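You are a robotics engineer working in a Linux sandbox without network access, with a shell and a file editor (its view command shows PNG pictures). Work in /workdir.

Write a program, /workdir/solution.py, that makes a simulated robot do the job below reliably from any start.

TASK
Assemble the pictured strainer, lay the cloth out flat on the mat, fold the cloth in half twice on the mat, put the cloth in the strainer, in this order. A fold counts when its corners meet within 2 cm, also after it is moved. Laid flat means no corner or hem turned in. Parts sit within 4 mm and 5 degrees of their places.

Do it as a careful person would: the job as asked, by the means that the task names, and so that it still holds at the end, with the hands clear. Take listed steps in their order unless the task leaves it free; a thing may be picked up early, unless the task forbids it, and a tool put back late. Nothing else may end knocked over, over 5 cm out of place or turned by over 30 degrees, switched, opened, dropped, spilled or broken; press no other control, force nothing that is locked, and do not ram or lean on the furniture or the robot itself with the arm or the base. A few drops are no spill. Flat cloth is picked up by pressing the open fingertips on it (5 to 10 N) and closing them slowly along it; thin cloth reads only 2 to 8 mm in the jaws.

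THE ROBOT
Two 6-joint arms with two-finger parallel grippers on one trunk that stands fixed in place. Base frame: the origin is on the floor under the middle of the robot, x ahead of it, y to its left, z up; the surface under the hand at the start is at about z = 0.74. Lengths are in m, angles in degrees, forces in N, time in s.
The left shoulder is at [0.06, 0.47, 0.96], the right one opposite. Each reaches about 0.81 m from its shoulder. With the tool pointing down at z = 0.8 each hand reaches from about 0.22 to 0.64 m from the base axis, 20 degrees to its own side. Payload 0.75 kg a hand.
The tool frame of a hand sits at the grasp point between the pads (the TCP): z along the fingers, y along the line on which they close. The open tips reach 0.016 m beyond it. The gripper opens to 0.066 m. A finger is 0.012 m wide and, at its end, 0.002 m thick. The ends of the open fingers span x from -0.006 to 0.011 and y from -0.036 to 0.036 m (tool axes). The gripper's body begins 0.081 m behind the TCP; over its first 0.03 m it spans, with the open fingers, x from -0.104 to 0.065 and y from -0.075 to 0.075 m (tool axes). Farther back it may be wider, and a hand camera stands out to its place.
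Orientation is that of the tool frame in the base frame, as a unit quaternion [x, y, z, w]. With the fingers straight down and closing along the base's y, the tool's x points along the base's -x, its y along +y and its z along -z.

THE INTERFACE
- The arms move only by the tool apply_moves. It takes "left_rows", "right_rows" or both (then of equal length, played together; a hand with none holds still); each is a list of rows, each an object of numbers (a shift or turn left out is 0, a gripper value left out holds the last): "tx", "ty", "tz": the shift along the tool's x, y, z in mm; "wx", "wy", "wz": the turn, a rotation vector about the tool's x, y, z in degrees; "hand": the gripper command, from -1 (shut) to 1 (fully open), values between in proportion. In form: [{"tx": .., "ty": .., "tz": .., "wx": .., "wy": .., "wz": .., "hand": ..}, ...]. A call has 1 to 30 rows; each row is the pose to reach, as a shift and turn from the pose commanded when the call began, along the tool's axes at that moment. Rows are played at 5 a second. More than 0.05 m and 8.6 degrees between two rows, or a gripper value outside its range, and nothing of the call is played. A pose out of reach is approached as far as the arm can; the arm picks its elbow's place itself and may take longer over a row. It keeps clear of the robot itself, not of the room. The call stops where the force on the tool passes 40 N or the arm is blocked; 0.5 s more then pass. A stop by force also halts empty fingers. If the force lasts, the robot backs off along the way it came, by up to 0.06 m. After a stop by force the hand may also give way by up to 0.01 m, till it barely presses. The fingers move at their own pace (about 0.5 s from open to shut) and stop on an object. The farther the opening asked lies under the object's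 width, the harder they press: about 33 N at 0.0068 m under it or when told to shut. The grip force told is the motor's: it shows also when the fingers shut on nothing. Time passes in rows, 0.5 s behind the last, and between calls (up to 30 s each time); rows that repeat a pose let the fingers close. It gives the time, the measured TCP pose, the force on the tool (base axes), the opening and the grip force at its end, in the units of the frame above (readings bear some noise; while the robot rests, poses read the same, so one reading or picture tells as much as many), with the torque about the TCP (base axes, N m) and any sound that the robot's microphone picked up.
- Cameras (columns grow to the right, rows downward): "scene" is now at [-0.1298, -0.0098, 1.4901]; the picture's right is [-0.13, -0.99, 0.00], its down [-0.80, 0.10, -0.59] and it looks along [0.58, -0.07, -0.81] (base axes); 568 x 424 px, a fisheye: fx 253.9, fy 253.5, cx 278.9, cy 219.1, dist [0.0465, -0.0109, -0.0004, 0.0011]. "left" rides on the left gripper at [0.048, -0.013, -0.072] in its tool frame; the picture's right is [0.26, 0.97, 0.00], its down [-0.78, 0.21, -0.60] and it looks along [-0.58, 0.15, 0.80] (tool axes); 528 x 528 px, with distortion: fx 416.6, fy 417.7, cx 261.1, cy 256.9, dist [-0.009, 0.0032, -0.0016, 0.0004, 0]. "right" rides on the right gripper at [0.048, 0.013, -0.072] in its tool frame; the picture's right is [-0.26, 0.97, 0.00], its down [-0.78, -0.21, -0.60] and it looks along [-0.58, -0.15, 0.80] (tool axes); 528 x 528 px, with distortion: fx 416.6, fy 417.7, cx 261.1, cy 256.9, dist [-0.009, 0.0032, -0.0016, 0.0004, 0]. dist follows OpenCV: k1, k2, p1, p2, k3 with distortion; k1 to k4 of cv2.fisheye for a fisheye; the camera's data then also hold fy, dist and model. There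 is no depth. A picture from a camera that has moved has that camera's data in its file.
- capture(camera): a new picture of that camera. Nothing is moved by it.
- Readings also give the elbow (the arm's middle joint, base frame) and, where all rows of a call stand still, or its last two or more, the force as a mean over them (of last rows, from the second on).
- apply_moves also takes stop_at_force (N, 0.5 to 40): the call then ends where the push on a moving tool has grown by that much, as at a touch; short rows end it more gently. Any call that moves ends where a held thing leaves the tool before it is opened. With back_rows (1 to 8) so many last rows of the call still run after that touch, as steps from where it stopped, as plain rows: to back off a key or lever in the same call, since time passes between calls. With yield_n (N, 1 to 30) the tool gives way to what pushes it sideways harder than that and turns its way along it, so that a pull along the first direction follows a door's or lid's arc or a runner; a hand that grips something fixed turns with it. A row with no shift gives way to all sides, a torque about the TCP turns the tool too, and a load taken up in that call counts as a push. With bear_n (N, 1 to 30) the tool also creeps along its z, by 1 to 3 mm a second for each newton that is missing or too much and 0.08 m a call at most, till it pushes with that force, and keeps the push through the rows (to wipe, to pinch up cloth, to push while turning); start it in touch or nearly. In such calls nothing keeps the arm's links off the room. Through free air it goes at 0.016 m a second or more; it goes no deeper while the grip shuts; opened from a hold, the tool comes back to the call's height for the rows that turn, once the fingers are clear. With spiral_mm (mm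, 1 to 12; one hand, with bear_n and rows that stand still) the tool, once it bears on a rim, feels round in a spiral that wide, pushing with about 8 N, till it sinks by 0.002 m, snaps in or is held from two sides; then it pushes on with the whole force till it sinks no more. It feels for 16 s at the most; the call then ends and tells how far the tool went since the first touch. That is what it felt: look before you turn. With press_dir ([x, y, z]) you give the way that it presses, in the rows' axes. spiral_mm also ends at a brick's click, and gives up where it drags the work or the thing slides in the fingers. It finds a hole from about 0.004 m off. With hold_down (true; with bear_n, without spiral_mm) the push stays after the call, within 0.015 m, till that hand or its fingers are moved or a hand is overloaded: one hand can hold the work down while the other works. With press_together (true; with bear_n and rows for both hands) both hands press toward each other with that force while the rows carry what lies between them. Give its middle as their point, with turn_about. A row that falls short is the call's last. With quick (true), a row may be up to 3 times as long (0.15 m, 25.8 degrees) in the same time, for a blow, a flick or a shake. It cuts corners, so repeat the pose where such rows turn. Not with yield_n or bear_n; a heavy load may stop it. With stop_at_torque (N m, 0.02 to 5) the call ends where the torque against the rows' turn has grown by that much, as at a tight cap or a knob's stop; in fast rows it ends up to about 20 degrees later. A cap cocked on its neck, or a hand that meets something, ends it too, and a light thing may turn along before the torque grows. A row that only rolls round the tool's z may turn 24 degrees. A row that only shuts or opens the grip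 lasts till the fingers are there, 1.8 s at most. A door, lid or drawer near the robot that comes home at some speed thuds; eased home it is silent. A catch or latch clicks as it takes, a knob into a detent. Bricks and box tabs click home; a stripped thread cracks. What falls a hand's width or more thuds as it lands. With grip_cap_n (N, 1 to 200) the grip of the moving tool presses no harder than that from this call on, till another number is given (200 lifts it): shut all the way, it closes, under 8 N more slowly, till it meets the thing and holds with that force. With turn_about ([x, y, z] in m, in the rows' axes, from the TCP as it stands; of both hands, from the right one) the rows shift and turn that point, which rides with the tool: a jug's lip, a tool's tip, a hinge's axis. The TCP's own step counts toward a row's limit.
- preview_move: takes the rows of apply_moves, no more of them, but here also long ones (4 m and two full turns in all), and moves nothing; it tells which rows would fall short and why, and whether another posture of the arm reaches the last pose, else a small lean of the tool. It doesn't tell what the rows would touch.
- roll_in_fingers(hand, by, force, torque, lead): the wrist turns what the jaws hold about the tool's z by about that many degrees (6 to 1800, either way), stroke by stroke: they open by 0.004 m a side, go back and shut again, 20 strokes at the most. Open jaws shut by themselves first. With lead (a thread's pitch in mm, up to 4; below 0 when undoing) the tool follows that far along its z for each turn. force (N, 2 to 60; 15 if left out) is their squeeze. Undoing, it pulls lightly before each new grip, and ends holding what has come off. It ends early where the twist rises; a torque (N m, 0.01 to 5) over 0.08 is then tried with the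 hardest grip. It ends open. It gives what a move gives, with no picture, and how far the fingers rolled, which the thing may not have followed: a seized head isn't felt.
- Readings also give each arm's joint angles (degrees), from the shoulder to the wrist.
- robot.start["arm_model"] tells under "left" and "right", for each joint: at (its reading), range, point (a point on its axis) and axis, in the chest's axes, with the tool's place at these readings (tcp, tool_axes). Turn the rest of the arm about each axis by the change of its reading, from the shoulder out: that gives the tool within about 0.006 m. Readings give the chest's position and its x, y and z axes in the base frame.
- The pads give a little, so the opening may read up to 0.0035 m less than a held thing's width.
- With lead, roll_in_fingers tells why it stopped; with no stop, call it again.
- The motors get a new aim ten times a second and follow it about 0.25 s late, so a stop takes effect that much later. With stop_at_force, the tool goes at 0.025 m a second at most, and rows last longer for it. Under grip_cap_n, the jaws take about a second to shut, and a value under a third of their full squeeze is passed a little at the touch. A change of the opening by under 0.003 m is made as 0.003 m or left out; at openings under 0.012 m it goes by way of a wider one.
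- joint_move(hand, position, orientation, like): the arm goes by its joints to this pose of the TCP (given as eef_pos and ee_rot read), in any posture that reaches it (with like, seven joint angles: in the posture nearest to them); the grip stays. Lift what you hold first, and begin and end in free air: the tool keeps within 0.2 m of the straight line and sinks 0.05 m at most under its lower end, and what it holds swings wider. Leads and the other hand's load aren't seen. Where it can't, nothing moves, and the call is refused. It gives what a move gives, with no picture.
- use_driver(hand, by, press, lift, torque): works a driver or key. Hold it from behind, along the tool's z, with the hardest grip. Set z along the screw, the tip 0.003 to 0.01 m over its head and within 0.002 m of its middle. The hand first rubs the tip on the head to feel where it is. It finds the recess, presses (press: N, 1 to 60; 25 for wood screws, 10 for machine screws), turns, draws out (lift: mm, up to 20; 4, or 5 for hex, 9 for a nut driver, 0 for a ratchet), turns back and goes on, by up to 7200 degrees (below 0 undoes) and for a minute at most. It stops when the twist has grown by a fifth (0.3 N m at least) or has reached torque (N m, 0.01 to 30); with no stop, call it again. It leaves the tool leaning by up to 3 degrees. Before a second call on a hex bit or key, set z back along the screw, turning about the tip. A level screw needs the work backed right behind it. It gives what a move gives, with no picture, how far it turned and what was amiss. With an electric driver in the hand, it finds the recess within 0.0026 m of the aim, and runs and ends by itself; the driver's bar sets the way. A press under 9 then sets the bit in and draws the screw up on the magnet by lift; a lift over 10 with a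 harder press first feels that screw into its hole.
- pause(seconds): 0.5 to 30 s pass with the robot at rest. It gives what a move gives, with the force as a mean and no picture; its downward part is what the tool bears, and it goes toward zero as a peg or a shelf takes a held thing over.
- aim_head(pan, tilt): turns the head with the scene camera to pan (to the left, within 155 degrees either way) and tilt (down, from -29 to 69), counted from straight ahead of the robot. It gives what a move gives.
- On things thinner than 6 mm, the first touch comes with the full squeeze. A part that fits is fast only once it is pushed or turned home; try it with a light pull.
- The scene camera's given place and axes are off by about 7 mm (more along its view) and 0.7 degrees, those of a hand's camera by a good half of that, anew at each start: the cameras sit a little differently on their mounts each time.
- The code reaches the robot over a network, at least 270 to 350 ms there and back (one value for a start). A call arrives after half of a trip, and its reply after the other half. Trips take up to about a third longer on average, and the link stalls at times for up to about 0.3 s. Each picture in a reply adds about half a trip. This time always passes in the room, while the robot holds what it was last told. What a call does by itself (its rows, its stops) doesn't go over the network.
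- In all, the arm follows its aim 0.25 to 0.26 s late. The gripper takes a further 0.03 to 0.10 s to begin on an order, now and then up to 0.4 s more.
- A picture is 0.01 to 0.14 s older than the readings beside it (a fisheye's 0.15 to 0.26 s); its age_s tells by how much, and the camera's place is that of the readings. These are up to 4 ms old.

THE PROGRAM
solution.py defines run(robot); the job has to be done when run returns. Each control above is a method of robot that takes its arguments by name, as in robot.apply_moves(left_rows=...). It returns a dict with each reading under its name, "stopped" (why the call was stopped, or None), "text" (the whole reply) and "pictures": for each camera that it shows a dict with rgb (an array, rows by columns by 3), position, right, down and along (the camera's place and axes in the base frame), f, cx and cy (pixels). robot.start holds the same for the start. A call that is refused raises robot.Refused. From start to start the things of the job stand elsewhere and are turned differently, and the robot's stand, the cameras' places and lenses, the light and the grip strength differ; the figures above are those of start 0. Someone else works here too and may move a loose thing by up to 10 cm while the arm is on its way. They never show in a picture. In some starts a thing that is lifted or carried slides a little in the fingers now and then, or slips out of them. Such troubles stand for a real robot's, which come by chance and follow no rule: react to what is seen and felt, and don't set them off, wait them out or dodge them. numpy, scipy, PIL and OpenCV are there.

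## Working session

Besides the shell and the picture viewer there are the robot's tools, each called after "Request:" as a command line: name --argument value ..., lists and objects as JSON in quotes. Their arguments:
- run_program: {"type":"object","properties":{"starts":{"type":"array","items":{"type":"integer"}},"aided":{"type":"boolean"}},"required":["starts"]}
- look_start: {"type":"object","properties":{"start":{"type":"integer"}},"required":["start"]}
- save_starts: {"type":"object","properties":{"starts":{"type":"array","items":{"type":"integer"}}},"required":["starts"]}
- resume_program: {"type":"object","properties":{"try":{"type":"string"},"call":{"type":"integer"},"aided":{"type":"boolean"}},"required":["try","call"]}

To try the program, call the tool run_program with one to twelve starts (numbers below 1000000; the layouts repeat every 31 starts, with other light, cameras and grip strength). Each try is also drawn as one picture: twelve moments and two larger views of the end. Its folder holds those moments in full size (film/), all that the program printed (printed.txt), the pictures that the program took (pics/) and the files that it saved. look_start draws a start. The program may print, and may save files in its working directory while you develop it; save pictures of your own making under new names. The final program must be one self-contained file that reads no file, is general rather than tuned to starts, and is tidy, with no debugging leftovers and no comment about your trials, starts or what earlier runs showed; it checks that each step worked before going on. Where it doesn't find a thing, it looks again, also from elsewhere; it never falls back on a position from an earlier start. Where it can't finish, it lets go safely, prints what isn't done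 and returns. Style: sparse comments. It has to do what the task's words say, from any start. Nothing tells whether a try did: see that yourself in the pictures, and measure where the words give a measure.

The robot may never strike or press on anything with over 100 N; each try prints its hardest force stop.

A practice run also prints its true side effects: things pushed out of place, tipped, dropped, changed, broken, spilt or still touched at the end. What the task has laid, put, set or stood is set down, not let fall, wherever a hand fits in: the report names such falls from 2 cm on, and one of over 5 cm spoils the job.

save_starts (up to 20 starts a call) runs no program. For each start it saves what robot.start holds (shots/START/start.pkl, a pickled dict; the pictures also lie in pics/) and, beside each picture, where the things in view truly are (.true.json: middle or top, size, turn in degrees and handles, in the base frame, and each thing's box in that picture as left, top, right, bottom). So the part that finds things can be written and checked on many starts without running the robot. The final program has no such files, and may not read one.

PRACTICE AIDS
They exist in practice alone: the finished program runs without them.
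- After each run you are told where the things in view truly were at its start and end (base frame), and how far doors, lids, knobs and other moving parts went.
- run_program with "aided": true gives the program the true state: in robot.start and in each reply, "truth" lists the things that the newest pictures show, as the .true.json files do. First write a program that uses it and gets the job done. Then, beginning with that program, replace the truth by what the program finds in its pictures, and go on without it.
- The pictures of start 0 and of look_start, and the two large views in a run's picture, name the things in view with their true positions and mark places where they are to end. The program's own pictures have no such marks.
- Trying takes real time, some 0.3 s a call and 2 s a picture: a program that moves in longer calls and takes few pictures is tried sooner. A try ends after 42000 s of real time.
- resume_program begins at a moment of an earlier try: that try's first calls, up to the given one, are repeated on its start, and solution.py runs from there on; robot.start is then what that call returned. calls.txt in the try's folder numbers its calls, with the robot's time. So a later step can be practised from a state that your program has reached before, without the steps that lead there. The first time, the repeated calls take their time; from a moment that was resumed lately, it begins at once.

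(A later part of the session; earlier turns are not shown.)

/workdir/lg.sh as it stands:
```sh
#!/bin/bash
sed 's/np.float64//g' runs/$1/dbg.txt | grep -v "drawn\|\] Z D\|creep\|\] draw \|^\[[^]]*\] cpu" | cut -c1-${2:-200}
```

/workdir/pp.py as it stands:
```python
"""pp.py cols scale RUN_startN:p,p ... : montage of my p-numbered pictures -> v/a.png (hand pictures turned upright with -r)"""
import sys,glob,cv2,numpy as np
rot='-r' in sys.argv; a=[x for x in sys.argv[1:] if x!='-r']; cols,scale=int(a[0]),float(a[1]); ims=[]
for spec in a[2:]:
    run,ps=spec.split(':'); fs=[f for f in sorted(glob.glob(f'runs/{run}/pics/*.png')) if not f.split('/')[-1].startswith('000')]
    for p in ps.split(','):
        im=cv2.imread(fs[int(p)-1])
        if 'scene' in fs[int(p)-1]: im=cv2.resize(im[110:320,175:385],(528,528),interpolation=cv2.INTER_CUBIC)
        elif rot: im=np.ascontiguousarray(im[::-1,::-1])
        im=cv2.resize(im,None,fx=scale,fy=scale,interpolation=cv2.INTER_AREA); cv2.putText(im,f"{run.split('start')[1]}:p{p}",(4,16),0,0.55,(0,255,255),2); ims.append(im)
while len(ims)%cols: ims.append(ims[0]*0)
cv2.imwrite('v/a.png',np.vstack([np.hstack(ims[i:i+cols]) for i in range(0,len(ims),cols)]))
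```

```bash
cd /workdir && ./lg.sh 044_start15 260; ls runs/044_start15/pics | head -80 | tr '\n' ' '
```

```text
[1 660s p0] restored 15
[1 660s p0] STEP nothing
[1 660s p0] DONE run True [65.7, 65.7]
[9 667s p4] Z seen held [-6, 8, 22] free [-7, 0, 14] h-f [-272, -33, 0] h [-20, -25] z [1, 15, 19, -3] most 280 [65.7, 65.7]
[9 667s p4] folded? 1 0.5154 [130. 285. 136. 277.] 0.0072
[9 667s p4] strip errors [31.8 -5.2  0. ] -3.6534
[9 667s p4] STEP turn_strip
[9 667s p4] turn strip [31.8 -5.2  0. ] -3.6534
[20 691s p4] DONE run True [0.0, 0.0]
[24 696s p6] Z seen held [-3, 9, 21] free [-7, 0, 14] h-f [-271, -7, 4] h [6, -17] z [1, 15, 22, 1] most 276 [65.4, 65.7]
[24 696s p6] folded? 1 0.5206 [131. 281. 137. 273.] 0.0096
[24 696s p6] strip errors [-2.6 -1.6  0. ] 1.4734
[24 696s p6] STEP fold_again
[24 696s p6] clamp right 55 10 [0.3242 0.0072 0.7596]
[24 696s p6] arch 32 [-0.   0.8 -0.5] 0.017
[30 708s p6] pressed [('left', array([ 3.2, -0.2,  3.4, -0.4, -0.3,  0.2]), [-2.1, 2.1, 11.5], array([-0. ,  0.8, -0.5]), 32)]
[31 710s p6] pinched [('left', 0.0304, array([ 0.8, -1.5,  3.6]))] [56]
[31 710s p6] Z arched held [-1, 13, 27] free [-7, 1, 14] h-f [-265, -8, 6] h [12, -17] z [1, 15, 28, 1] most 270 [30.4, 55.9]
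[40 721s p7] Z under held [-8, 1, 31] free [-7, 1, 14] h-f [-264, -3, 10] h [14, -12] z [1, 15, 33, 2] most 272 [30.4, 55.9]
[42 723s p8] Z clamped held [-3, 1, 29] free [-7, 1, 14] h-f [-265, -9, 10] h [12, -18] z [1, 15, 32, 3] most 271 [30.4, 1.9]
[42 723s p8] bite right [[30, 1, -25], [27, -23, -10]]
[45 727s p9] Z handed held [-2, 3, 30] free [-7, 1, 14] h-f [-266, -10, 10] h [12, -19] z [1, 15, 33, 3] most 272 [38.4, 1.9]
[48 733s p10] pulled [[-18.3, 108.1], [-18.1, -25.6], [262.2, -22.7], [258.1, 115.3]] 0.0064
[48 733s p10] pulled open 0.48 top 0.777 [[544, -18, 1], [537, -17, 15], [267, -19, 33], [273, -22, 3]] sides [ 16 271  31 271]
[48 733s p10] clamp left 55 0 [0.2776 0.0889 0.7546]
[48 733s p10] turnover left 180 -90 50 [0.5374 0.1128 0.76  ]
[48 733s p10] turnover right 180 80 50 [ 0.5115 -0.0034  0.76  ]
[61 753s p10] Z under held [-6, 4, 30] free [-8, 0, 14] h-f [-270, -2, 11] h [-17, -20] z [1, 15, 34, 4] most 278 [50.2, 1.9]
[63 756s p11] Z clamped held [-5, 6, 32] free [-7, 1, 13] h-f [-270, -3, 11] h [-18, -21] z [2, 15, 35, 3] most 277 [2.7, 1.9]
[63 756s p11] bite left []
[68 767s p12] Z laid held [87, -133, 8] free [-7, 1, 14] h-f [-49, 69, 18] h [204, 50] z [1, 15, 30, 22] most 167 [2.7, 2.3]
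[70 770s p13] Z opened held [92, -142, -2] free [-6, -4, 6] h-f [-47, 64, 13] h [206, 43] z [1, 7, 16, 18] most 169 [16.0, 16.0]
[71 771s p13] Z left held [92, -143, -7] free [-7, -2, 11] h-f [-46, 63, 8] h [206, 42] z [1, 12, 11, 18] most 170 [16.0, 16.0]
[72 774s p13] Z released held [92, -143, -7] free [-7, -2, 11] h-f [-46, 63, 8] h [206, 42] z [1, 12, 11, 18] most 170 [16.0, 16.0]
[72 774s p13] DONE run True [16.0, 16.0]
[75 780s p15] Z seen held [92, -143, -7] free [-7, -2, 11] h-f [-46, 63, 8] h [206, 42] z [1, 12, 11, 18] most 170 [66.1, 66.1]
[75 780s p15] folded? 1 0.2715 [140. 140. 145. 138.] 0.0071
[75 780s p15] STEP pat
[83 797s p15] pressed [('right', array([ 1.5,  1.2,  3.1,  0.7, -0.6,  0.2]), [2.2, 2.9, 8.1], array([-0.7, -0.6, -0.3]), 15)]
[84 798s p15] pinched [('right', 0.0, array([0.7, 0. , 3.3]))] [0]
[85 801s p15] DONE run True [66.1, 0.0]
[88 805s p17] Z seen held [89, -149, -14] free [-6, -4, 5] h-f [-45, 63, 7] h [206, 38] z [1, 6, 4, 18] most 174 [66.1, 65.7]
[88 805s p17] folded? 2 0.2758 [136. 141. 150. 138.] 0.0075
[88 805s p17] STEP find_strainer
[90 809s p18] sieve 0.8735282 0.6765 [ 0.4057 -0.3228  0.791 ] 0.1557 [{'name': 'strainer', 'centre': [0.398, -0.324, 0.809], 'size': [0.216, 0.216, 0.036], 'yaw': -90.0, 'tilt': 0, 'foot_top_z': [0.791, 0.827]}]
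[90 809s p18] strainer [ 1.5 -0.3 -0.  -0.   0.   0.2]
[90 809s p18] DONE run True [66.1, 65.7]
[90 809s p18] folded? 2 0.2758 [136. 141. 150. 138.] 0.0075
[90 809s p18] packet errors [-88.8   4.7  -1. ] 11.242
[90 809s p18] STEP slide
[90 809s p18] slide left 4 [0.4788 0.0434 0.745 ] [0.39   0.0481 0.744 ] 11.242
[99 827s p18] DONE run True [66.1, 65.7]
[103 832s p20] Z seen held [118, -125, -16] free [-5, -4, 5] h-f [-57, 52, 8] h [120, 46] z [1, 6, 4, 20] most 172 [66.1, 65.7]
[103 832s p20] folded? 2 0.2812 [144. 141. 151. 136.] 0.0084
[103 832s p20] packet errors [-0.3  2.  -1. ] -1.9917
[103 832s p20] STEP lift_into_sieve
[103 832s p20] clamp right 55 0 [0.4282 0.005  0.7596]
[103 832s p20] leans [50, 45, 40, 40, 40, 40, 40, 40, 40, 40, 40, 35, 40, 40, 40, 40] 90
[103 832s p20] arch 31 [-0.1  0.8 -0.5] 0.0172
[108 842s p20] pressed [('left', array([ 3.3,  0.4,  3.6, -0.2, -1. , -0.5]), [-1.1, 2.2, 11.8], array([-0.1,  0.8, -0.5]), 31)]
[109 845s p20] pinched [('left', 0.0308, array([ 1.5, -0.2,  3.9]))] [56]
[109 845s p20] Z arched held [104, -119, 3] free [10, 5, 9] h-f [-41, 50, 10] h [122, 41] z [6, 15, 22, 19] most 158 [30.8, 55.5]
[117 854s p21] Z under held [106, -115, 6] free [10, 5, 8] h-f [-40, 51, 10] h [123, 43] z [8, 16, 25, 19] most 156 [29.6, 55.5]
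[119 856s p22] Z clamped held [104, -123, -8] free [15, 11, 10] h-f [-40, 44, 9] h [122, 38] z [1, 11, 11, 19] most 161 [29.6, 3.0]
[119 856s p22] bite right [[-12, -22, -5], [-27, -8, -2], [-31, -21, -21]]
[122 861s p23] Z handed held [105, -124, -10] free [17, 11, 9] h-f [-41, 46, 7] h [120, 38] z [1, 10, 8, 18] most 162 [37.6, 3.0]
[126 875s p23] Z hung held [106, -60, 138] free [22, 15, 4] h-f [-40, 27, -53] h [45, -223] z [281, 285, 299, 161] most 184 [65.7, 3.0]
[128 881s p24] Z laid held [138, -124, 29] free [1, 0, 13] h-f [-69, 46, 0] h [120, -333] z [71, 84, 92, 63] most 187 [65.7, 3.0]
[130 883s p25] Z opened held [146, -121, 10] free [4, 1, 12] h-f [-72, 46, 0] h [123, -331] z [62, 74, 73, 63] most 189 [65.7, 16.0]
[131 885s p25] Z left held [149, -119, 4] free [5, 0, 12] h-f [-71, 47, 1] h [124, -331] z [59, 71, 68, 64] most 190 [65.7, 16.0]
[132 887s p25] Z released held [149, -119, 4] free [5, 0, 12] h-f [-71, 47, 1] h [124, -331] z [59, 71, 68, 64] most 190 [65.7, 16.0]
[132 887s p25] DONE run True [65.7, 16.0]
[140 898s p29] Z seen held [149, -119, 4] free [5, 0, 12] h-f [-71, 47, 1] h [124, -331] z [59, 71, 68, 64] most 190 [65.7, 65.7]
[140 898s p29] folded? 2 0.2646 [145. 129. 134. 143.] 0.0113
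[140 898s p29] in sieve 0.0898 0.2646 True
388_right.json 388_right.png 394_left.json 394_left.png 395_right.json 395_right.png 397_left.json 397_left.png 398_right.json 398_right.png 413_left.json 413_left.png 414_right.json 414_right.png 422_right.json 422_right.png 431_right.json 431_right.png 433_right.json 433_right.png 439_left.json 439_left.png 453_left.json 453_left.png 455_left.json 455_left.png 460_left.json 460_left.png 466_left.json 466_left.png 467_right.json 467_right.png 479_left.json 479_left.png 480_right.json 480_right.png 482_right.json 482_right.png 494_left.json 494_left.png 496_left.json 496_left.png 503_right.json 503_right.png 511_right.json 511_right.png 514_right.json 514_right.png 521_scene.json 521_scene.png 523_right.json 523_right.png 528_right.json 528_right.png 530_right.json 530_right.png 532_right.json 532_right.png 534_right.json 534_right.png 
```

```bash
cd /workdir && cat pq.py && python3 pq.py 3 1 044_start15:6,7,8,20,21,22
```

```text
"""pq.py cols scale RUN_startN:p,p ... : like pp.py, for resumed runs (counts from the end using the log)"""
import sys,glob,cv2,re,numpy as np
rot='-r' in sys.argv; a=[x for x in sys.argv[1:] if x!='-r']; cols,scale=int(a[0]),float(a[1]); ims=[]
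for spec in a[2:]:
    run,ps=spec.split(':'); fs=sorted(glob.glob(f'runs/{run}/pics/*.png'),key=lambda f:int(f.split('/')[-1].split('_')[0]))
    total=int(re.findall(r' p(\d+)\]',open(f'runs/{run}/dbg.txt').read())[-1]); fs=fs[-total:]
    for p in ps.split(','):
        im=cv2.imread(fs[int(p)-1])
        if 'scene' in fs[int(p)-1]: im=cv2.resize(im[110:320,175:385],(528,528),interpolation=cv2.INTER_CUBIC)
        elif rot: im=np.ascontiguousarray(im[::-1,::-1])
        im=cv2.resize(im,None,fx=scale,fy=scale,interpolation=cv2.INTER_AREA); cv2.putText(im,f"{run.split('start')[1]}:p{p}",(4,16),0,0.55,(0,255,255),2); ims.append(im)
while len(ims)%cols: ims.append(ims[0]*0)
cv2.imwrite('v/a.png',np.vstack([np.hstack(ims[i:i+cols]) for i in range(0,len(ims),cols)]))
```

View /workdir/v/a.png

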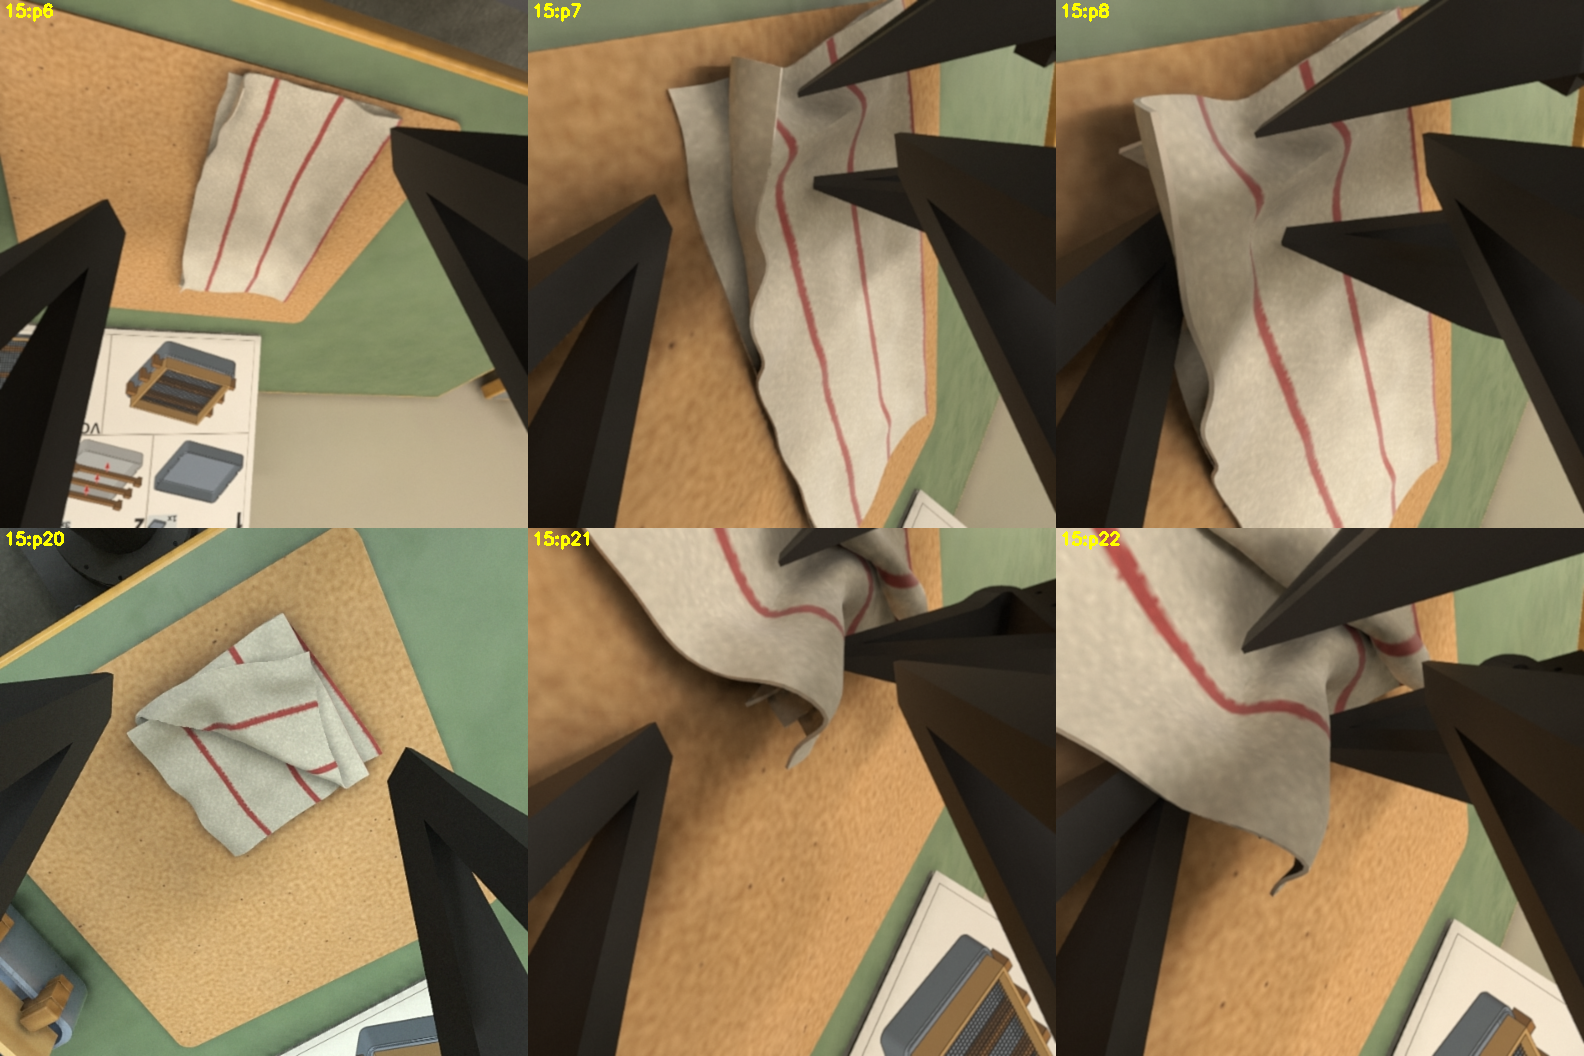

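```bash
cd /workdir && cat sumr.py | head -40; python3 sumr.py 037 | cut -c1-210 | grep -v -E "spread|shake|sweep" | head -150
```

```text
"""sumr.py RUN [starts]: one line per cloth step"""
import sys,glob,re
import numpy as np
def detail(x):
    if float(x.split()[2])<0.75: return ''
    c=np.array(eval(re.search(r'(\[\[.*?\]\])',x)[1]),float); c=c[np.argsort((np.degrees(np.arctan2(*(c-c.mean(0))[:,1::-1].T))-90)%360)]
    n=np.linalg.norm; return ' [z %s s %s]'%(' '.join('%d'%z for z in c[:,2]),' '.join('%d'%s for s in n(c-np.roll(c,-1,0),axis=1)))
run=sys.argv[1]
ds=[f'runs/{run}_start{s}' for s in sys.argv[2:]] or sorted(glob.glob(f'runs/{run}_start*'),key=lambda d:int(d.split('start')[1]))
for d in ds:
    L=open(d+'/dbg.txt').read().split('\n'); line=''; on=False
    print('==',d)
    for l in L:
        m=re.match(r'\[(\d+) (\d+)s p(\d+)\] (.*)',l)
        if not m: continue
        n,t,p,x=m.groups(); w=x.split()
        if not w: continue
        if w[0] in('ASSEMBLED','restored'): on=True
        if not on: continue
        if w[0]=='STEP':
            if w[1]=='find_strainer': continue
            print(line); line=f"{n}/{t}s/p{p} {w[1]}"
        elif w[0] in('STATE','BRUSHED','SQUARED'): line+=f" => p{p} {w[2]}"+detail(x)
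        elif w[0]=='FLAT': line+=' FLAT'
        elif w[0]=='area': line+=' a'+w[1][:4]
        elif w[0]=='DONE': line+='' if w[2]=='True' else ' '+w[2].upper()
        elif w[0]=='CORNER': line+=f" C{w[1][0]} off{w[-3]}"
        elif w[0]=='hem': hem=' (%s %s %s %s)'%(w[1][:4],w[-1],w[-2][0],re.search(r'\[(\d+, \d+)\]',x)[1]); line+=hem*(w[1]!='inf')
        elif w[0]=='pinched': line+=' P'+'/'.join(str(round(float(v)*1000,1)) for v in re.findall(r"', ([\d.e-]+),",x))
        elif w[0]=='kite': line+=f" kite{w[2]}"
        elif w[0]=='tip': line+=' '+re.search(r'off (\d+) ([\d.]{3,4})',x)[0][4:].replace(' ','@')
        elif w[0]=='stretched': line+=f' str{w[1][:5]}'
        elif w[0]=='STOPPED': line+=' STOP:'+('arm' if 'other arm' in x else 'slip' if 'left the tool' in x else x[8:40])
        elif w[0] in('TROUBLE','NO'): line+=' !'+x[8:50]
        elif w[0]=='diagonal': line+=f' D{w[1]} {float(w[2])*1000:.0f}>{float(w[3])*1000:.0f}'
        elif w[0]=='brush': line+=f' c{w[1]}'
        elif w[0]=='faults': line+=' f'+re.sub(r'[. ]+',' ',x[7:]).replace(' ]',']').replace('[ ','[')
        elif w[0]=='Z' and w[1]=='seen' and 'most' in x:
            g=lambda k:re.search(k+r' (\[.*?\])',x)[1].replace(' ','')
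            line+=f" => p{p} held{g('held')} free{g('free')} z{g(' z')} most "+re.search(r'most (\d+)',x)[1]
== runs/037_start0
 => p53 0.27 a0.28
209/362s/p53 open_out Cl off5 P1.8 kite0.41 a0.38 21@0.31 P1.8 str0.356 kite0.53 a0.54 21@0.20 P0.0 P1.6 str0.225 kite0.62 a0.60 83@0.25 P0.0 P2.1 str0.289 => p59 0.51 a0.55
301/544s/p59 lay_by_corners (3.46 near T 0, 11) P2.1/2.1 => p61 0.81 [z 1 1 8 8 s 272 176 272 231] a0.88
321/592s/p61 lay_by_corners (1.42 near T 1, 0) P2.1/5.7 => p63 0.95 [z 1 5 1 15 s 274 271 272 254] a0.98
340/642s/p63 lay_by_corners (1.62 near T 2, 1) P2.3/2.3 => p67 0.98 [z 1 4 13 16 s 275 267 274 259] a1.05
361/692s/p67 square_up D0 -5>0 P0.0/0.0
370/713s/p67 square_up D1 5>12 P0.0/0.0 => p71 1.0 [z 1 1 10 16 s 276 272 276 264] FLAT
389/746s/p72 fold_once P2.1/2.1 => p74 held[-2,-2,11] free[-11,-3,11] z[9,20,12,1] most 278 F1[274 139 282 142]8
404/786s/p74 turn_strip => p76 held[-3,2,14] free[-5,10,11] z[9,20,11,-3] most 278 F1[136 279 135 281]5
423/826s/p76 fold_again clamp[2.1,3.4] => p81 held[7,-25,-18] free[-2,-1,7] z[3,10,8,26] most 31 F1[137 134 145 142]10
453/876s/p81 pat P0.0 => p83 held[4,-18,-21] free[-1,-1,4] z[2,6,5,26] most 27 F2[136 134 146 141]14 AGAIN => p83 0.27 a0.26 OVERTIME
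== runs/037_start4
 => p51 0.28 a0.28
206/336s/p51 open_out Cl off4 P2.2 kite0.42 a0.42 33@0.27 P7.8 str0.300 kite0.47 a0.48 10@0.21 P0.0 P2.0 str0.217 kite0.39 a0.37 28@0.19 P2.9 str0.195 => p57 0.82 [z 1 5 4 1 s 276 230 230 252] a0.87
288/514s/p57 lay_by_corners (1.65 near T 0, 1) STOP:slip P2.2/1.5 => p59 0.98 [z 1 1 4 15 s 277 267 273 256] a1.05
310/563s/p59 square_up D0 -2>0 P0.0/0.0
319/584s/p59 square_up D1 2>0 P0.0/0.0 => p61 0.99 [z 1 1 3 15 s 275 272 273 263]
332/608s/p61 square_up D1 3>10 P0.0/0.0 => p63 1.0 [z 1 1 3 13 s 276 273 274 270] FLAT
348/640s/p64 fold_once P2.0/2.1 => p66 held[2,0,3] free[-4,-2,8] z[8,16,12,9] most 276 F1[274 136 284 141]11
364/681s/p66 turn_strip => p68 held[0,-1,2] free[-3,3,8] z[8,16,9,7] most 276 F1[138 279 136 277]8
384/723s/p68 fold_again clamp[2.2,2.7] => p75 held[-3,-5,-6] free[-2,0,7] z[5,12,17,23] most 20 F1[139 144 135 138]4
420/785s/p75 pat P0.0 => p77 held[1,-2,-2] free[-2,-1,5] z[4,9,8,10] most 9 F2[141 142 141 138]3 F2[141 142 141 138]3
436/814s/p78 slide => p82 held[-1,-2,-2] free[-1,2,4] z[-2,2,2,4] most 8 F2[138 141 138 143]5
457/847s/p82 lift_into_sieve clamp[65.7,3.6] => p88 held[-1,-6,-1] free[-3,2,3] z[59,62,65,66] most 9 F2[132 112 134 143]10 in sieve 0.0898 0.2362 False
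== runs/037_start7
 => p57 0.25 a0.26
242/381s/p57 open_out Cl off4 P2.5 kite0.43 a0.45 24@0.24 P8.3 str0.275 kite0.55 a0.53 16@0.19 P0.0 P0.0 P2.5 str0.200 => p62 0.83 [z 1 1 29 10 s 272 234 208 270] a0.88
312/535s/p62 lay_by_corners (1.49 near T 1, 1) P2.3/2.2 => p66 0.98 [z 3 3 1 20 s 276 275 263 257] a1.04
334/592s/p66 square_up D0 -3>0 P0.0/0.0
344/615s/p66 square_up D1 3>10 P0.0/0.0 => p68 1.0 [z 2 4 1 19 s 277 275 269 261] FLAT
357/640s/p69 fold_once P2.1/2.1 => p71 held[2,2,1] free[-18,-9,20] z[1,21,2,1] most 275 F1[278 140 277 142]6
372/676s/p71 turn_strip => p73 held[1,0,2] free[-11,16,20] z[1,21,-1,-3] most 274 F1[136 276 138 280]3
393/718s/p73 fold_again clamp[2.2,1.7] FALSE => p77 held[2,0,4] free[-13,15,20] z[1,21,1,-3] most 276 F1[135 279 137 280]3
418/757s/p77 turn_strip => p79 held[2,0,4] free[-11,16,20] z[1,21,1,-3] most 274 F1[136 277 139 279]3
434/786s/p79 fold_again clamp[0.0,2.6] FALSE => p83 held[0,0,6] free[-11,16,20] z[1,21,3,-3] most 272 F1[133 277 140 277]6
459/824s/p83 fold_again clamp[0.0,2.8] FALSE => p87 held[0,0,6] free[-12,16,20] z[1,21,3,-3] most 273 F1[136 279 139 280]4
484/864s/p87 fold_again clamp[2.1,2.7] => p92 held[1,-9,-2] free[-8,8,15] z[1,16,22,24] most 28 F1[137 136 141 145]5
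516/916s/p92 pat P0.0 => p94 held[3,-7,-5] free[-5,3,10] z[1,11,14,19] most 21 F2[137 134 143 145]4 F2[137 134 143 145]4
531/945s/p95 slide => p97 held[-6,-3,-7] free[3,5,10] z[-3,7,8,15] most 22 F2[142 143 140 139]7
551/982s/p97 lift_into_sieve clamp[65.9,1.8] FALSE => p101 held[-5,-4,-6] free[3,4,11] z[-3,8,10,16] most 24 F2[141 143 141 139]8
576/1020s/p101 lift_into_sieve clamp[65.9,3.2] => p107 held[-2,-2,-7] free[-18,20,7] z[59,66,63,70] most 36 F2[134 103 147 139]14 in sieve 0.0929 0.2294 False
== runs/037_start8

== runs/037_start10

== runs/037_start12
 => p48 0.26 a0.26
193/302s/p48 open_out Cl off4 P2.2 kite0.31 a0.31 17@0.17 22@0.22 P2.7 str0.267 kite0.27 a0.23 19@0.19 P0.0 P0.0 P2.4 STOP:slip FALSE => p55 0.3 a0.31
261/449s/p55 open_out Cl off63 P2.2 kite0.26 a0.30 35@0.21 19@0.22 P1.9 str0.253 => p59 0.75 [z 2 1 6 3 s 155 275 233 105] a0.82
301/532s/p59 lay_by_corners (4.41 near T 1, 13) P1.9/1.6 => p61 0.96 [z 1 1 5 13 s 273 260 270 266] a1.03
321/577s/p61 square_up D1 -1>0 P0.0/0.0
329/597s/p61 square_up D0 1>0 P0.0/0.0 => p63 0.98 [z 1 1 1 10 s 276 263 272 270]
341/620s/p63 square_up D0 3>10 P0.0/0.0 => p65 0.96 [z 1 1 1 10 s 275 264 273 272]
353/643s/p65 lay_by_corners (1.52 near T 0, 1) P1.9/2.2 => p67 0.97 [z 1 6 18 9 s 276 257 271 261] a1.07
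372/688s/p67 square_up D1 -3>0 P0.0/0.0
381/710s/p67 square_up D0 3>10 P0.0/0.0 => p69 0.99 [z 1 4 12 6 s 277 269 274 271] FLAT
396/737s/p70 fold_once P1.9/2.4 => p72 held[1,7,13] free[-3,6,1] z[9,10,14,1] most 280 F1[273 140 290 141]6 AGAIN => p72 0.49 a0.54 OVERTIME
== runs/037_start13
 => p77 0.25 a0.26
368/603s/p77 open_out Cl off4 P2.5 kite0.4 a0.40 20@0.28 P8.7 str0.310 kite0.5 a0.48 18@0.20 P0.0 P1.7 STOP:slip FALSE => p83 0.56 a0.59
426/728s/p83 lay_by_corners (1.19 near T 9, 1) P2.0/2.0 => p87 0.97 [z 11 9 9 1 s 268 268 269 272] a1.04
450/782s/p87 lay_by_corners (1.60 near T 1, 1) P2.5/8.1 => p89 0.98 [z 8 2 1 15 s 272 276 270 265] a1.05
469/838s/p89 square_up D1 -6>0 P0.0/0.0
476/858s/p89 square_up D0 6>13 P0.0/0.0 => p93 1.0 [z 8 2 1 10 s 275 276 276 273] FLAT
493/888s/p94 fold_once P2.0/7.0 => p96 held[5,4,1] free[1,2,14] z[1,15,3,2] most 278 F1[278 136 284 143]9
509/930s/p96 turn_strip => p98 held[3,-4,3] free[2,-1,14] z[1,15,0,-3] most 278 F1[140 281 137 279]11
530/974s/p98 fold_again clamp[2.5,2.8] => p103 held[2,-16,-8] free[3,-3,6] z[1,7,13,21] most 24 F1[140 139 143 139]4
562/1028s/p103 pat P0.0 => p105 held[1,-10,-7] free[3,-3,5] z[1,6,11,18] most 18 F2[140 139 143 139]4 F2[140 139 143 139]4
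577/1057s/p106 slide => p110 held[-8,2,-8] free[-5,-1,4] z[-3,1,4,12] most 16 F2[140 140 138 142]4
597/1092s/p110 lift_into_sieve clamp[66.1,3.9] => p118 held[-1,-3,-6] free[0,-7,1] z[59,60,62,68] most 15 F2[119 108 141 136]14 in sieve 0.0915 0.2124 False
== runs/037_start15
 => p50 0.32 a0.34
194/336s/p50 open_out Cl off4 P2.7 kite0.29 a0.31 42@0.22 P2.3 str0.282 kite0.55 a0.51 18@0.19 P1.5 str0.222 => p55 0.8 [z 3 1 20 1 s 273 253 246 191] a0.85
257/474s/p55 lay_by_corners (1.30 near T 2, 1) P2.3/2.3 => p57 0.97 [z 3 11 15 14 s 274 260 270 261] a1.04
276/520s/p57 square_up D0 -1>0 P0.0/0.0
285/541s/p57 square_up D1 1>0 P0.0/0.0 => p61 0.97 [z 3 12 14 13 s 274 264 272 270] FLAT
304/576s/p62 fold_once P2.7/2.3 => p64 held[-9,-3,21] free[-1,-7,13] z[1,14,22,1] most 279 F1[274 137 284 137]8
321/614s/p64 turn_strip => p66 held[-6,8,22] free[-7,0,14] z[1,15,19,-3] most 280 F1[130 281 133 282]14
341/657s/p66 fold_again clamp[2.3,0.0] FALSE => p70 held[-1,14,25] free[-7,1,14] z[1,15,22,-3] most 275 F1[134 281 135 276]5
366/698s/p70 turn_strip => p72 held[0,13,24] free[-7,1,13] z[2,15,21,-3] most 274 F1[132 279 134 278]10
381/726s/p72 fold_again clamp[2.3,0.0] FALSE => p76 held[-1,12,23] free[-7,1,13] z[2,15,20,-3] most 275 F1[136 280 135 280]6
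406/766s/p76 fold_again clamp[2.7,0.0] FALSE => p80 held[0,13,23] free[-7,1,13] z[2,15,20,-3] most 275 F1[136 280 134 281]6
431/807s/p80 fold_again clamp[2.7,0.0] FALSE => p84 held[-2,12,23] free[-7,1,13] z[2,15,20,-3] most 276 F1[132 281 133 278]10
456/848s/p84 fold_again clamp[2.3,2.3] => p89 held[-75,69,-14] free[-6,0,14] z[1,15,5,19] most 124
487/901s/p89 pat P0.0 => p91 held[-79,69,-14] free[-6,1,14] z[1,15,5,19] most 124 F2[139 137 131 142]5 F2[139 137 131 142]5
500/930s/p92 slide => p94 held[98,43,-8] free[1,6,13] z[-3,10,6,14] most 124 F2[142 136 141 143]6
518/961s/p94 lift_into_sieve clamp[65.7,3.4] => p102 held[101,30,-2] free[0,6,14] z[59,73,74,76] most 137 F2[155 133 137 147]8 in sieve 0.0996 0.2809 False
```

```bash
cd /workdir && cat src/75_spread.py
```

```text
# ---------------------------------------------------------------- laying the cloth flat

AWAY = toward(0)
# Where the fingertips meet, along the hem and inward from a corner, and their opening.
HEM_GRIPS = [(0.014, 0.011, 0.032), (0.014, 0.016, 0.04)]
ONE_LAYER = 0.0033


def corner_pinch(corner, along, grip, straight=False):
    """A pinch across that hem of the corner which runs most nearly along the given way; also the hem's direction."""
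    inset, depth, opening = grip
    side = np.sign(np.cross(along, corner.inward)[2]) or 1
    hem = along if straight else spin(-45 * side) @ corner.inward
    inward = spin(90 * side) @ hem
    return Pinch(corner.place + hem * inset + inward * depth, heading(inward), opening, slack=45, creep=0.006), hem


def tip_pinch(corner, top_layer):
    """A pinch across the corner's tip; a narrow one takes only the top layer."""
    depth, opening = (0.02, 0.026) if top_layer else (0.015, 0.042)
    return Pinch(corner.place + corner.inward * depth, heading(corner.inward) + 90, opening, slack=45)


def second_pinches(sight, held, doubled):
    """Costs and pinches on a corner next to the held one or, unless the cloth lies doubled, on a hem by the farthest."""
    farthest = norm(sight.outline - held).max()
    for corner in sight.corners:
        distance = norm(corner.place - held)
        if doubled:
            if 0.17 < distance < 0.29:
                yield corner.doubt, tip_pinch(corner, True)
        elif distance > max(farthest - 0.015, SIDE):
            for hem in sight.legs(corner):
                length = min(norm(hem - corner.place), 0.11)
                spot = corner.place + unit(hem - corner.place) * max(length - 0.02, 0.02)
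                inward = sight.inward(spot, 0.015)
                yield (corner.doubt + abs(corner.angle - 90) / 30 + 3 - 30 * length,
                       Pinch(spot + inward * 0.011, heading(inward), 0.032, slack=30, creep=0.006))
        elif distance > 0.19:
            yield 2 * corner.doubt - 1, corner_pinch(corner, unit(held - corner.place), HEM_GRIPS[0])[0]


def is_square(sight, area, side, stray):
    """Whether the footprint is a square of at least that area and side, from which the outline strays no farther."""
    if sight.area < area:
        return False
    _, sides, strays = sight.rectangle()
    dbg('square?', sight.area, np.round(sides * 1000), strays)  # DBG
    return sides.min() > side and strays < stray


class Spreading(Handling):
    def __init__(self, rig, mat, sieve):
        super().__init__(rig, mat, sieve)
        # The flat cloth's place: on the mat, and as far as it allows in both arms' reach.
        self.place = self.middle + [-0.012, np.clip(-0.4 * self.middle[1], -0.02, 0.01), 0]
        self.aloft = at([0.45, self.place[1] + 0.015], 1.01)
        # Pinched corners stay curled up. Once the cloth has been turned over, the near ones curl down, as the folds need them.
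        self.turned_over = False

    def over_edge(self, end, length, low):
        """A landing that draws the hanging cloth up over the table's near edge, which unrolls its hem."""
        marks = (0.02, length + 0.04), (-0.08, length + 0.025), (-0.08, low), (0.01, low)
        return [at([self.middle[0] - MAT_HALF + x, end[1]], TABLE + z) for x, z in marks] + [end]

    def lay(self, routes, way, style, keep=()):
        """Follow the routes, which go that way and down to the mat, and let go there."""
        if not self.carry(routes, step=0.018, lean=np.cross(-way, UP) * style.lean):
            return False
        self.release(style, way, keep)
        return True

    def line(self, middle, width):
        return {arm: middle + [0, arm.side * width / 2, 0] for arm in self.rig.arms}

    def through(self, points):
        return self.carry({arm: [p] for arm, p in points.items()})

    def stretch(self, width):
        """Part the hands over the mat till the cloth just holds them back; returns how far apart they are then, or None if it is lost."""
        rig, lags = self.rig, []
        for wanted in np.arange(min(width, 0.39) - 0.012, 0.4, 0.012):
            if not self.through(self.line(self.aloft, wanted)):
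                return None
            width = tips(rig.left.tool())[1] - tips(rig.right.tool())[1]
            lags.append(wanted - width)
            if len(lags) > 2 and lags[-1] > min(np.min(lags[1:]), 0.003) + 0.0045:
                break
        dbg('stretched', width, dbg_widths(self)); dbg_cloth('taut', self)  # DBG
        return width - 0.002

    def laying_path(self, width, gathered):
        length = min(SIDE - gathered, SIDE ** 2 / (width + 0.025))
        end = self.place + [length - SIDE / 2, max(0, self.middle[1] - 0.145 + width / 2 - self.place[1]), 0.008]
        return self.over_edge(end, length, length - 0.035)

    def lay_out(self, width, gathered, style, keep=()):
        """Lay the cloth that hangs between the hands down."""
        if width is None:
            return False
        first, *path = [self.line(p, width) for p in self.laying_path(width, gathered)]
        if not self.through(first):
            return False
        self.rig.rest(0.8)
        dbg_cloth('curtain', self); dbg(dbg_widths(self))  # DBG
        return self.lay({arm: [points[arm] for points in path] for arm in self.rig.arms}, AWAY, style, keep)

    # ------------------------------------------------------------ from a heap

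    def take_corner(self, corners, top_layer):
        """Pinch the first corner in reach, with the left hand if it gets there. Returns the arm that holds it."""
        for arm, corner in itertools.product(self.rig.arms, corners):
            pinches = {arm: tip_pinch(corner, top_layer)}
            cost, poses = self.choose(pinches)
            if cost < 8:
                dbg('CORNER', arm.name, corner.place, corner.doubt, 'off', dbg_off(self, corner.place), cost, top_layer)  # DBG
                return arm if self.pinch(pinches, poses, tries=2, most=ONE_LAYER if top_layer else FULL_OPEN) else None
        raise Failed('no corner of the cloth is in reach')

    def hang(self, arm, point, roll):
        """Lift the held cloth clear of the table and bring it to point, with the wrist at that angle."""
        T = arm.tool(arm.goal)
        here, inward = tips(T), unit(at(point - tips(T), 0))
        swing = arm.bearing(point) + roll - arm.bearing(here) - wrap(heading(-upright(T)[1][:, 0]) - arm.bearing(here))
        self.rig.park(self.rig.other(arm))
        route = [here + inward * 0.03 + UP * 0.11, at(here + inward * 0.11, 1.09), point]
        return self.carry({arm: route}, {arm: np.array([0, 0.6, 1]) * swing})

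    def trail(self):
        """The left hand hangs the cloth over the mat and draws it down along it. Returns the sight of it."""
        rig, start = self.rig, np.array([0.42, min(self.middle[1], -0.01), 1.13])
        if self.hang(rig.left, start, -30):
            rig.rest(1)
            if self.carry({rig.left: [start + [0, 0.02, -0.04], at(start + [0, 0.36, 0], MAT_TOP + 0.02)]}, step=0.02):
                return self.look(start + [-0.02, 0.1, 0], 0.17)

    def take_second(self, sight, doubled):
        """The right hand pinches the likeliest of the second pinches that it reaches."""
        rig = self.rig
        dbg_cloth('kite', self); dbg('area', sight.area)  # DBG
        for cost, pinch in sorted(second_pinches(sight, self.held_at()[rig.left], doubled), key=lambda option: option[0]):
            dbg('tip', cost, pinch.spot[:2], 'off', dbg_off(self, pinch.spot), norm(pinch.spot - self.held_at()[rig.left]))  # DBG
            poses = self.choose({rig.right: pinch})[1]
            if poses:
                return self.pinch({rig.right: pinch}, poses, tries=2 + doubled, most=ONE_LAYER if doubled else FULL_OPEN)
        return False

    def take_up(self):
        """Lift the cloth with both hands and stretch it in front of the robot; returns how far apart they are, or None."""
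        points = self.held_at()
        apart = points[self.rig.left] - points[self.rig.right]
        width = min(norm(apart) - 0.01, 0.39)
        routes = {arm: [points[arm] + UP * 0.05, p] for arm, p in self.line(self.aloft, width - 0.012).items()}
        return self.stretch(width) if self.carry(routes, dict.fromkeys(routes, [0, wrap(90 - heading(apart))])) else None

    def open_out(self, corners, top_layer):
        """Hang the cloth from a corner, take it with the other hand as well, and lay it out.

        While it comes down doubled, the left hand holds on and the right one changes to a corner next to the held one.
        """
        rig, arm = self.rig, self.take_corner(corners, top_layer)
        if arm is rig.right:
            return (self.hang(arm, np.array([0.36, self.middle[1] - 0.06, 1.1]), 0)
                    and self.carry({arm: [at([0.34, 0.13], MAT_TOP + 0.02)]}, step=0.02))
        sight = arm and self.trail()
        for doubled in (False, True, True):
            if not (sight and sight.found and self.take_second(sight, doubled) and self.lay_out(self.take_up(), 0.02, LOW, [rig.left])):
                return False
            sight = self.look(self.place - AWAY * 0.02, 0.17)
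            if sight.area > 0.7:
                break
        self.release(LOW)
        return True

    # ------------------------------------------------------------ by two corners

    def pair_job(self, sight, a, b, grip):
        """The cost of lifting the cloth by the corners a (left hand) and b and laying it on the mat, and a function that does so."""
        rig, along, straight = self.rig, unit(b.place - a.place), sight.off_hem(a, b) < 0.04
        (left, left_hem), (right, right_hem) = corner_pinch(a, along, grip, straight), corner_pinch(b, -along, grip, straight)
        pinches, middle, apart = {rig.left: left, rig.right: right}, (left.spot + right.spot) / 2, left.spot - right.spot
        swing, gathered = wrap(90 - heading(apart)), grip[1] + grip[2] / 2
        width = np.clip(norm(b.place - a.place), 0.262, 0.272) - 2 * grip[0] + 0.003
        inward = unit(sight.points.mean(0) - middle)
        near = (spin(swing) @ inward)[0] > 0
        path = self.laying_path(width, gathered)
        lifts = [middle + inward * 0.01 + UP * 0.04, at(middle + inward * 0.04, 0.87), at(middle * 0.6 + path[0] * 0.4, 0.96),
                 at(middle * 0.3 + path[0] * 0.7, 1.02)]
        shares = np.array([0, 0, 0.5] + [1] * (len(path) + 1))
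        slack = max(min(norm(apart), width) - 0.017, 0.15)
        widths = [norm(apart) - 0.004] + [slack] * 3 + [width] * len(path)
        routes = {arm: [p + spin(swing * s) @ unit(apart) * arm.side * w / 2 for p, s, w in zip(lifts + path, shares, widths)] for arm in rig.arms}
        turns = {arm: (swing + wrap(heading(-apart) - heading(hem))) * shares for arm, hem in zip(rig.arms, (left_hem, -right_hem))}
        cost, poses = self.choose(pinches, routes, turns)

        def job():
            self.turned_over = near and sight.area > 0.6
            return (self.pinch(pinches, poses) and self.carry(part(routes, 0, 1)) and self.carry(part(routes, 1, 4), part(turns, 1, 4))
                    and self.lay_out(width if straight else self.stretch(slack + 0.01), gathered, PLAIN if near else LOW))

        dbg('hem', cost, [dbg_off(self, c.place) for c in (a, b)], [dbg_ids(self, c.place)[0] for c in (a, b)], straight, 'near' if near else 'far')  # DBG
        return cost + abs(swing) / 60 + 3 * (not near), job

    def lay_by_corners(self, sight, pairs, grip):
        best = np.inf, None
        for doubt, a, b in pairs:
            for left, right in ((a, b), (b, a)):
                if doubt + 1 < best[0] and left.place[1] > right.place[1] - 0.08:
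                    cost, job = self.pair_job(sight, left, right, grip)
                    best = min(best, (doubt + cost / 3, job), key=lambda option: option[0])
        if best[1] is None:
            raise Failed('no two corners of the cloth are in reach')
        return best[1]()

    # ------------------------------------------------------------ truing

    def square_up(self, sight, diagonal):
        """Press the corners of a diagonal down, and stretch it if it is the shorter one."""
        quad = sight.quad()
        lengths = norm(quad[:2] - quad[2:])
        near, far = sight.rectangle()[0][[diagonal, diagonal + 2]]
        short = (lengths[1 - diagonal] - lengths[diagonal]) / 2
        pull, outward = short + 0.007 if short > 0.003 else 0, unit(near - far)
        dbg('diagonal', diagonal, short, pull)  # DBG
        strokes = [Pinch(near + outward * (pull - 0.016), heading(outward), 0, pull, slack=90, press=4),
                   Pinch(far + outward * 0.016, heading(-outward), 0, slack=90, press=5)]
        return self.smooth(dict(zip(self.rig.arms, strokes[::-1] if diagonal else strokes)), 0.008)

    def draw_on_mat(self, sight):
        """Draw the flat cloth to its place by the two corners that lead."""
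        quad = sight.quad()
        middle = quad.mean(0)
        leading = sorted(sorted(quad, key=lambda p: (middle - p) @ (self.place - middle))[:2], key=lambda p: -p[1])
        spots = {arm: p + unit(middle - p) * 0.05 for arm, p in zip(self.rig.arms, leading)}
        swing = -wrap(heading(quad[3] + quad[2] - quad[1] - quad[0]), 90)
        return self.draw(spots, np.linspace(middle, self.place, 4), np.linspace(0, swing, 4))

    def on_mat(self, sight):
        dbg('on mat', square_distance(self.mat, sight.quad()).max() - MAT_HALF)  # DBG
        return square_distance(self.mat, sight.quad()).max() < MAT_HALF + 0.006

    def true_up(self, sight):
        """Bring a cloth that lies nearly flat onto the mat, press its corners down and make it square. Returns the new sight."""
        pressed = False
        for _ in range(5):
            quad = sight.quad()
            lengths = norm(quad[:2] - quad[2:])
            if not self.on_mat(sight) and self.attempt(self.draw_on_mat, sight):
                pass
            elif pressed and np.ptp(lengths) < 0.006:
                break
            else:
                for diagonal in np.argsort(-lengths)[int(pressed):]:
                    self.attempt(self.square_up, sight, diagonal)
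                pressed = True
            sight = self.find(sight.middle)
            dbg_cloth('SQUARED', self)  # DBG
            if not is_square(sight, 0.97, 0.245, 0.022):
                break
        return sight

    def spread(self, sight, loose=None):
        """Lay the cloth flat on the mat, and return the sight of it. A folded cloth is first taken by the corner nearest to loose."""
        pair_tries = fruitless = truings = 0
        self.turned_over = False
        for rounds in range(24):
            dbg_cloth('STATE', self); dbg('area', sight.area)  # DBG
            if (self.turned_over or rounds > 15) and is_square(sight, 0.99, 0.25, 0.019):
                sight, ease, truings = self.true_up(sight), min(truings, 3) / 3, truings + 1
                if is_square(sight, 1.02 - 0.025 * ease, 0.262 - 0.006 * ease, 0.012 + 0.002 * ease) and self.on_mat(sight):
                    return sight
            pairs = [pair for pair in sight.pairs() if pair[0] < (9 if sight.area > 0.7 else 7)][:3]
            if loose is None and pairs and sight.area > 0.33 and abs(sight.middle[1]) < 0.25 and pair_tries < (8 if sight.area > 0.7 else 2):
                done = self.attempt(self.lay_by_corners, sight, pairs, HEM_GRIPS[pair_tries // 2 % 2])
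                pair_tries += 1 if done else 2
            else:
                skip = fruitless % max(1, min(3, len(sight.corners)))
                corners = sight.corners[skip:] + sight.corners[:skip] if loose is None else sorted(sight.corners, key=lambda c: norm(c.place - loose))
                done = self.attempt(self.open_out, corners, loose is not None)
                pair_tries, fruitless, loose, self.turned_over = 0, fruitless + 1, None, False
            sight = self.find(self.place if done else sight.middle)
            fruitless *= sight.area < 0.62
        raise Failed('the cloth could not be laid flat')
```

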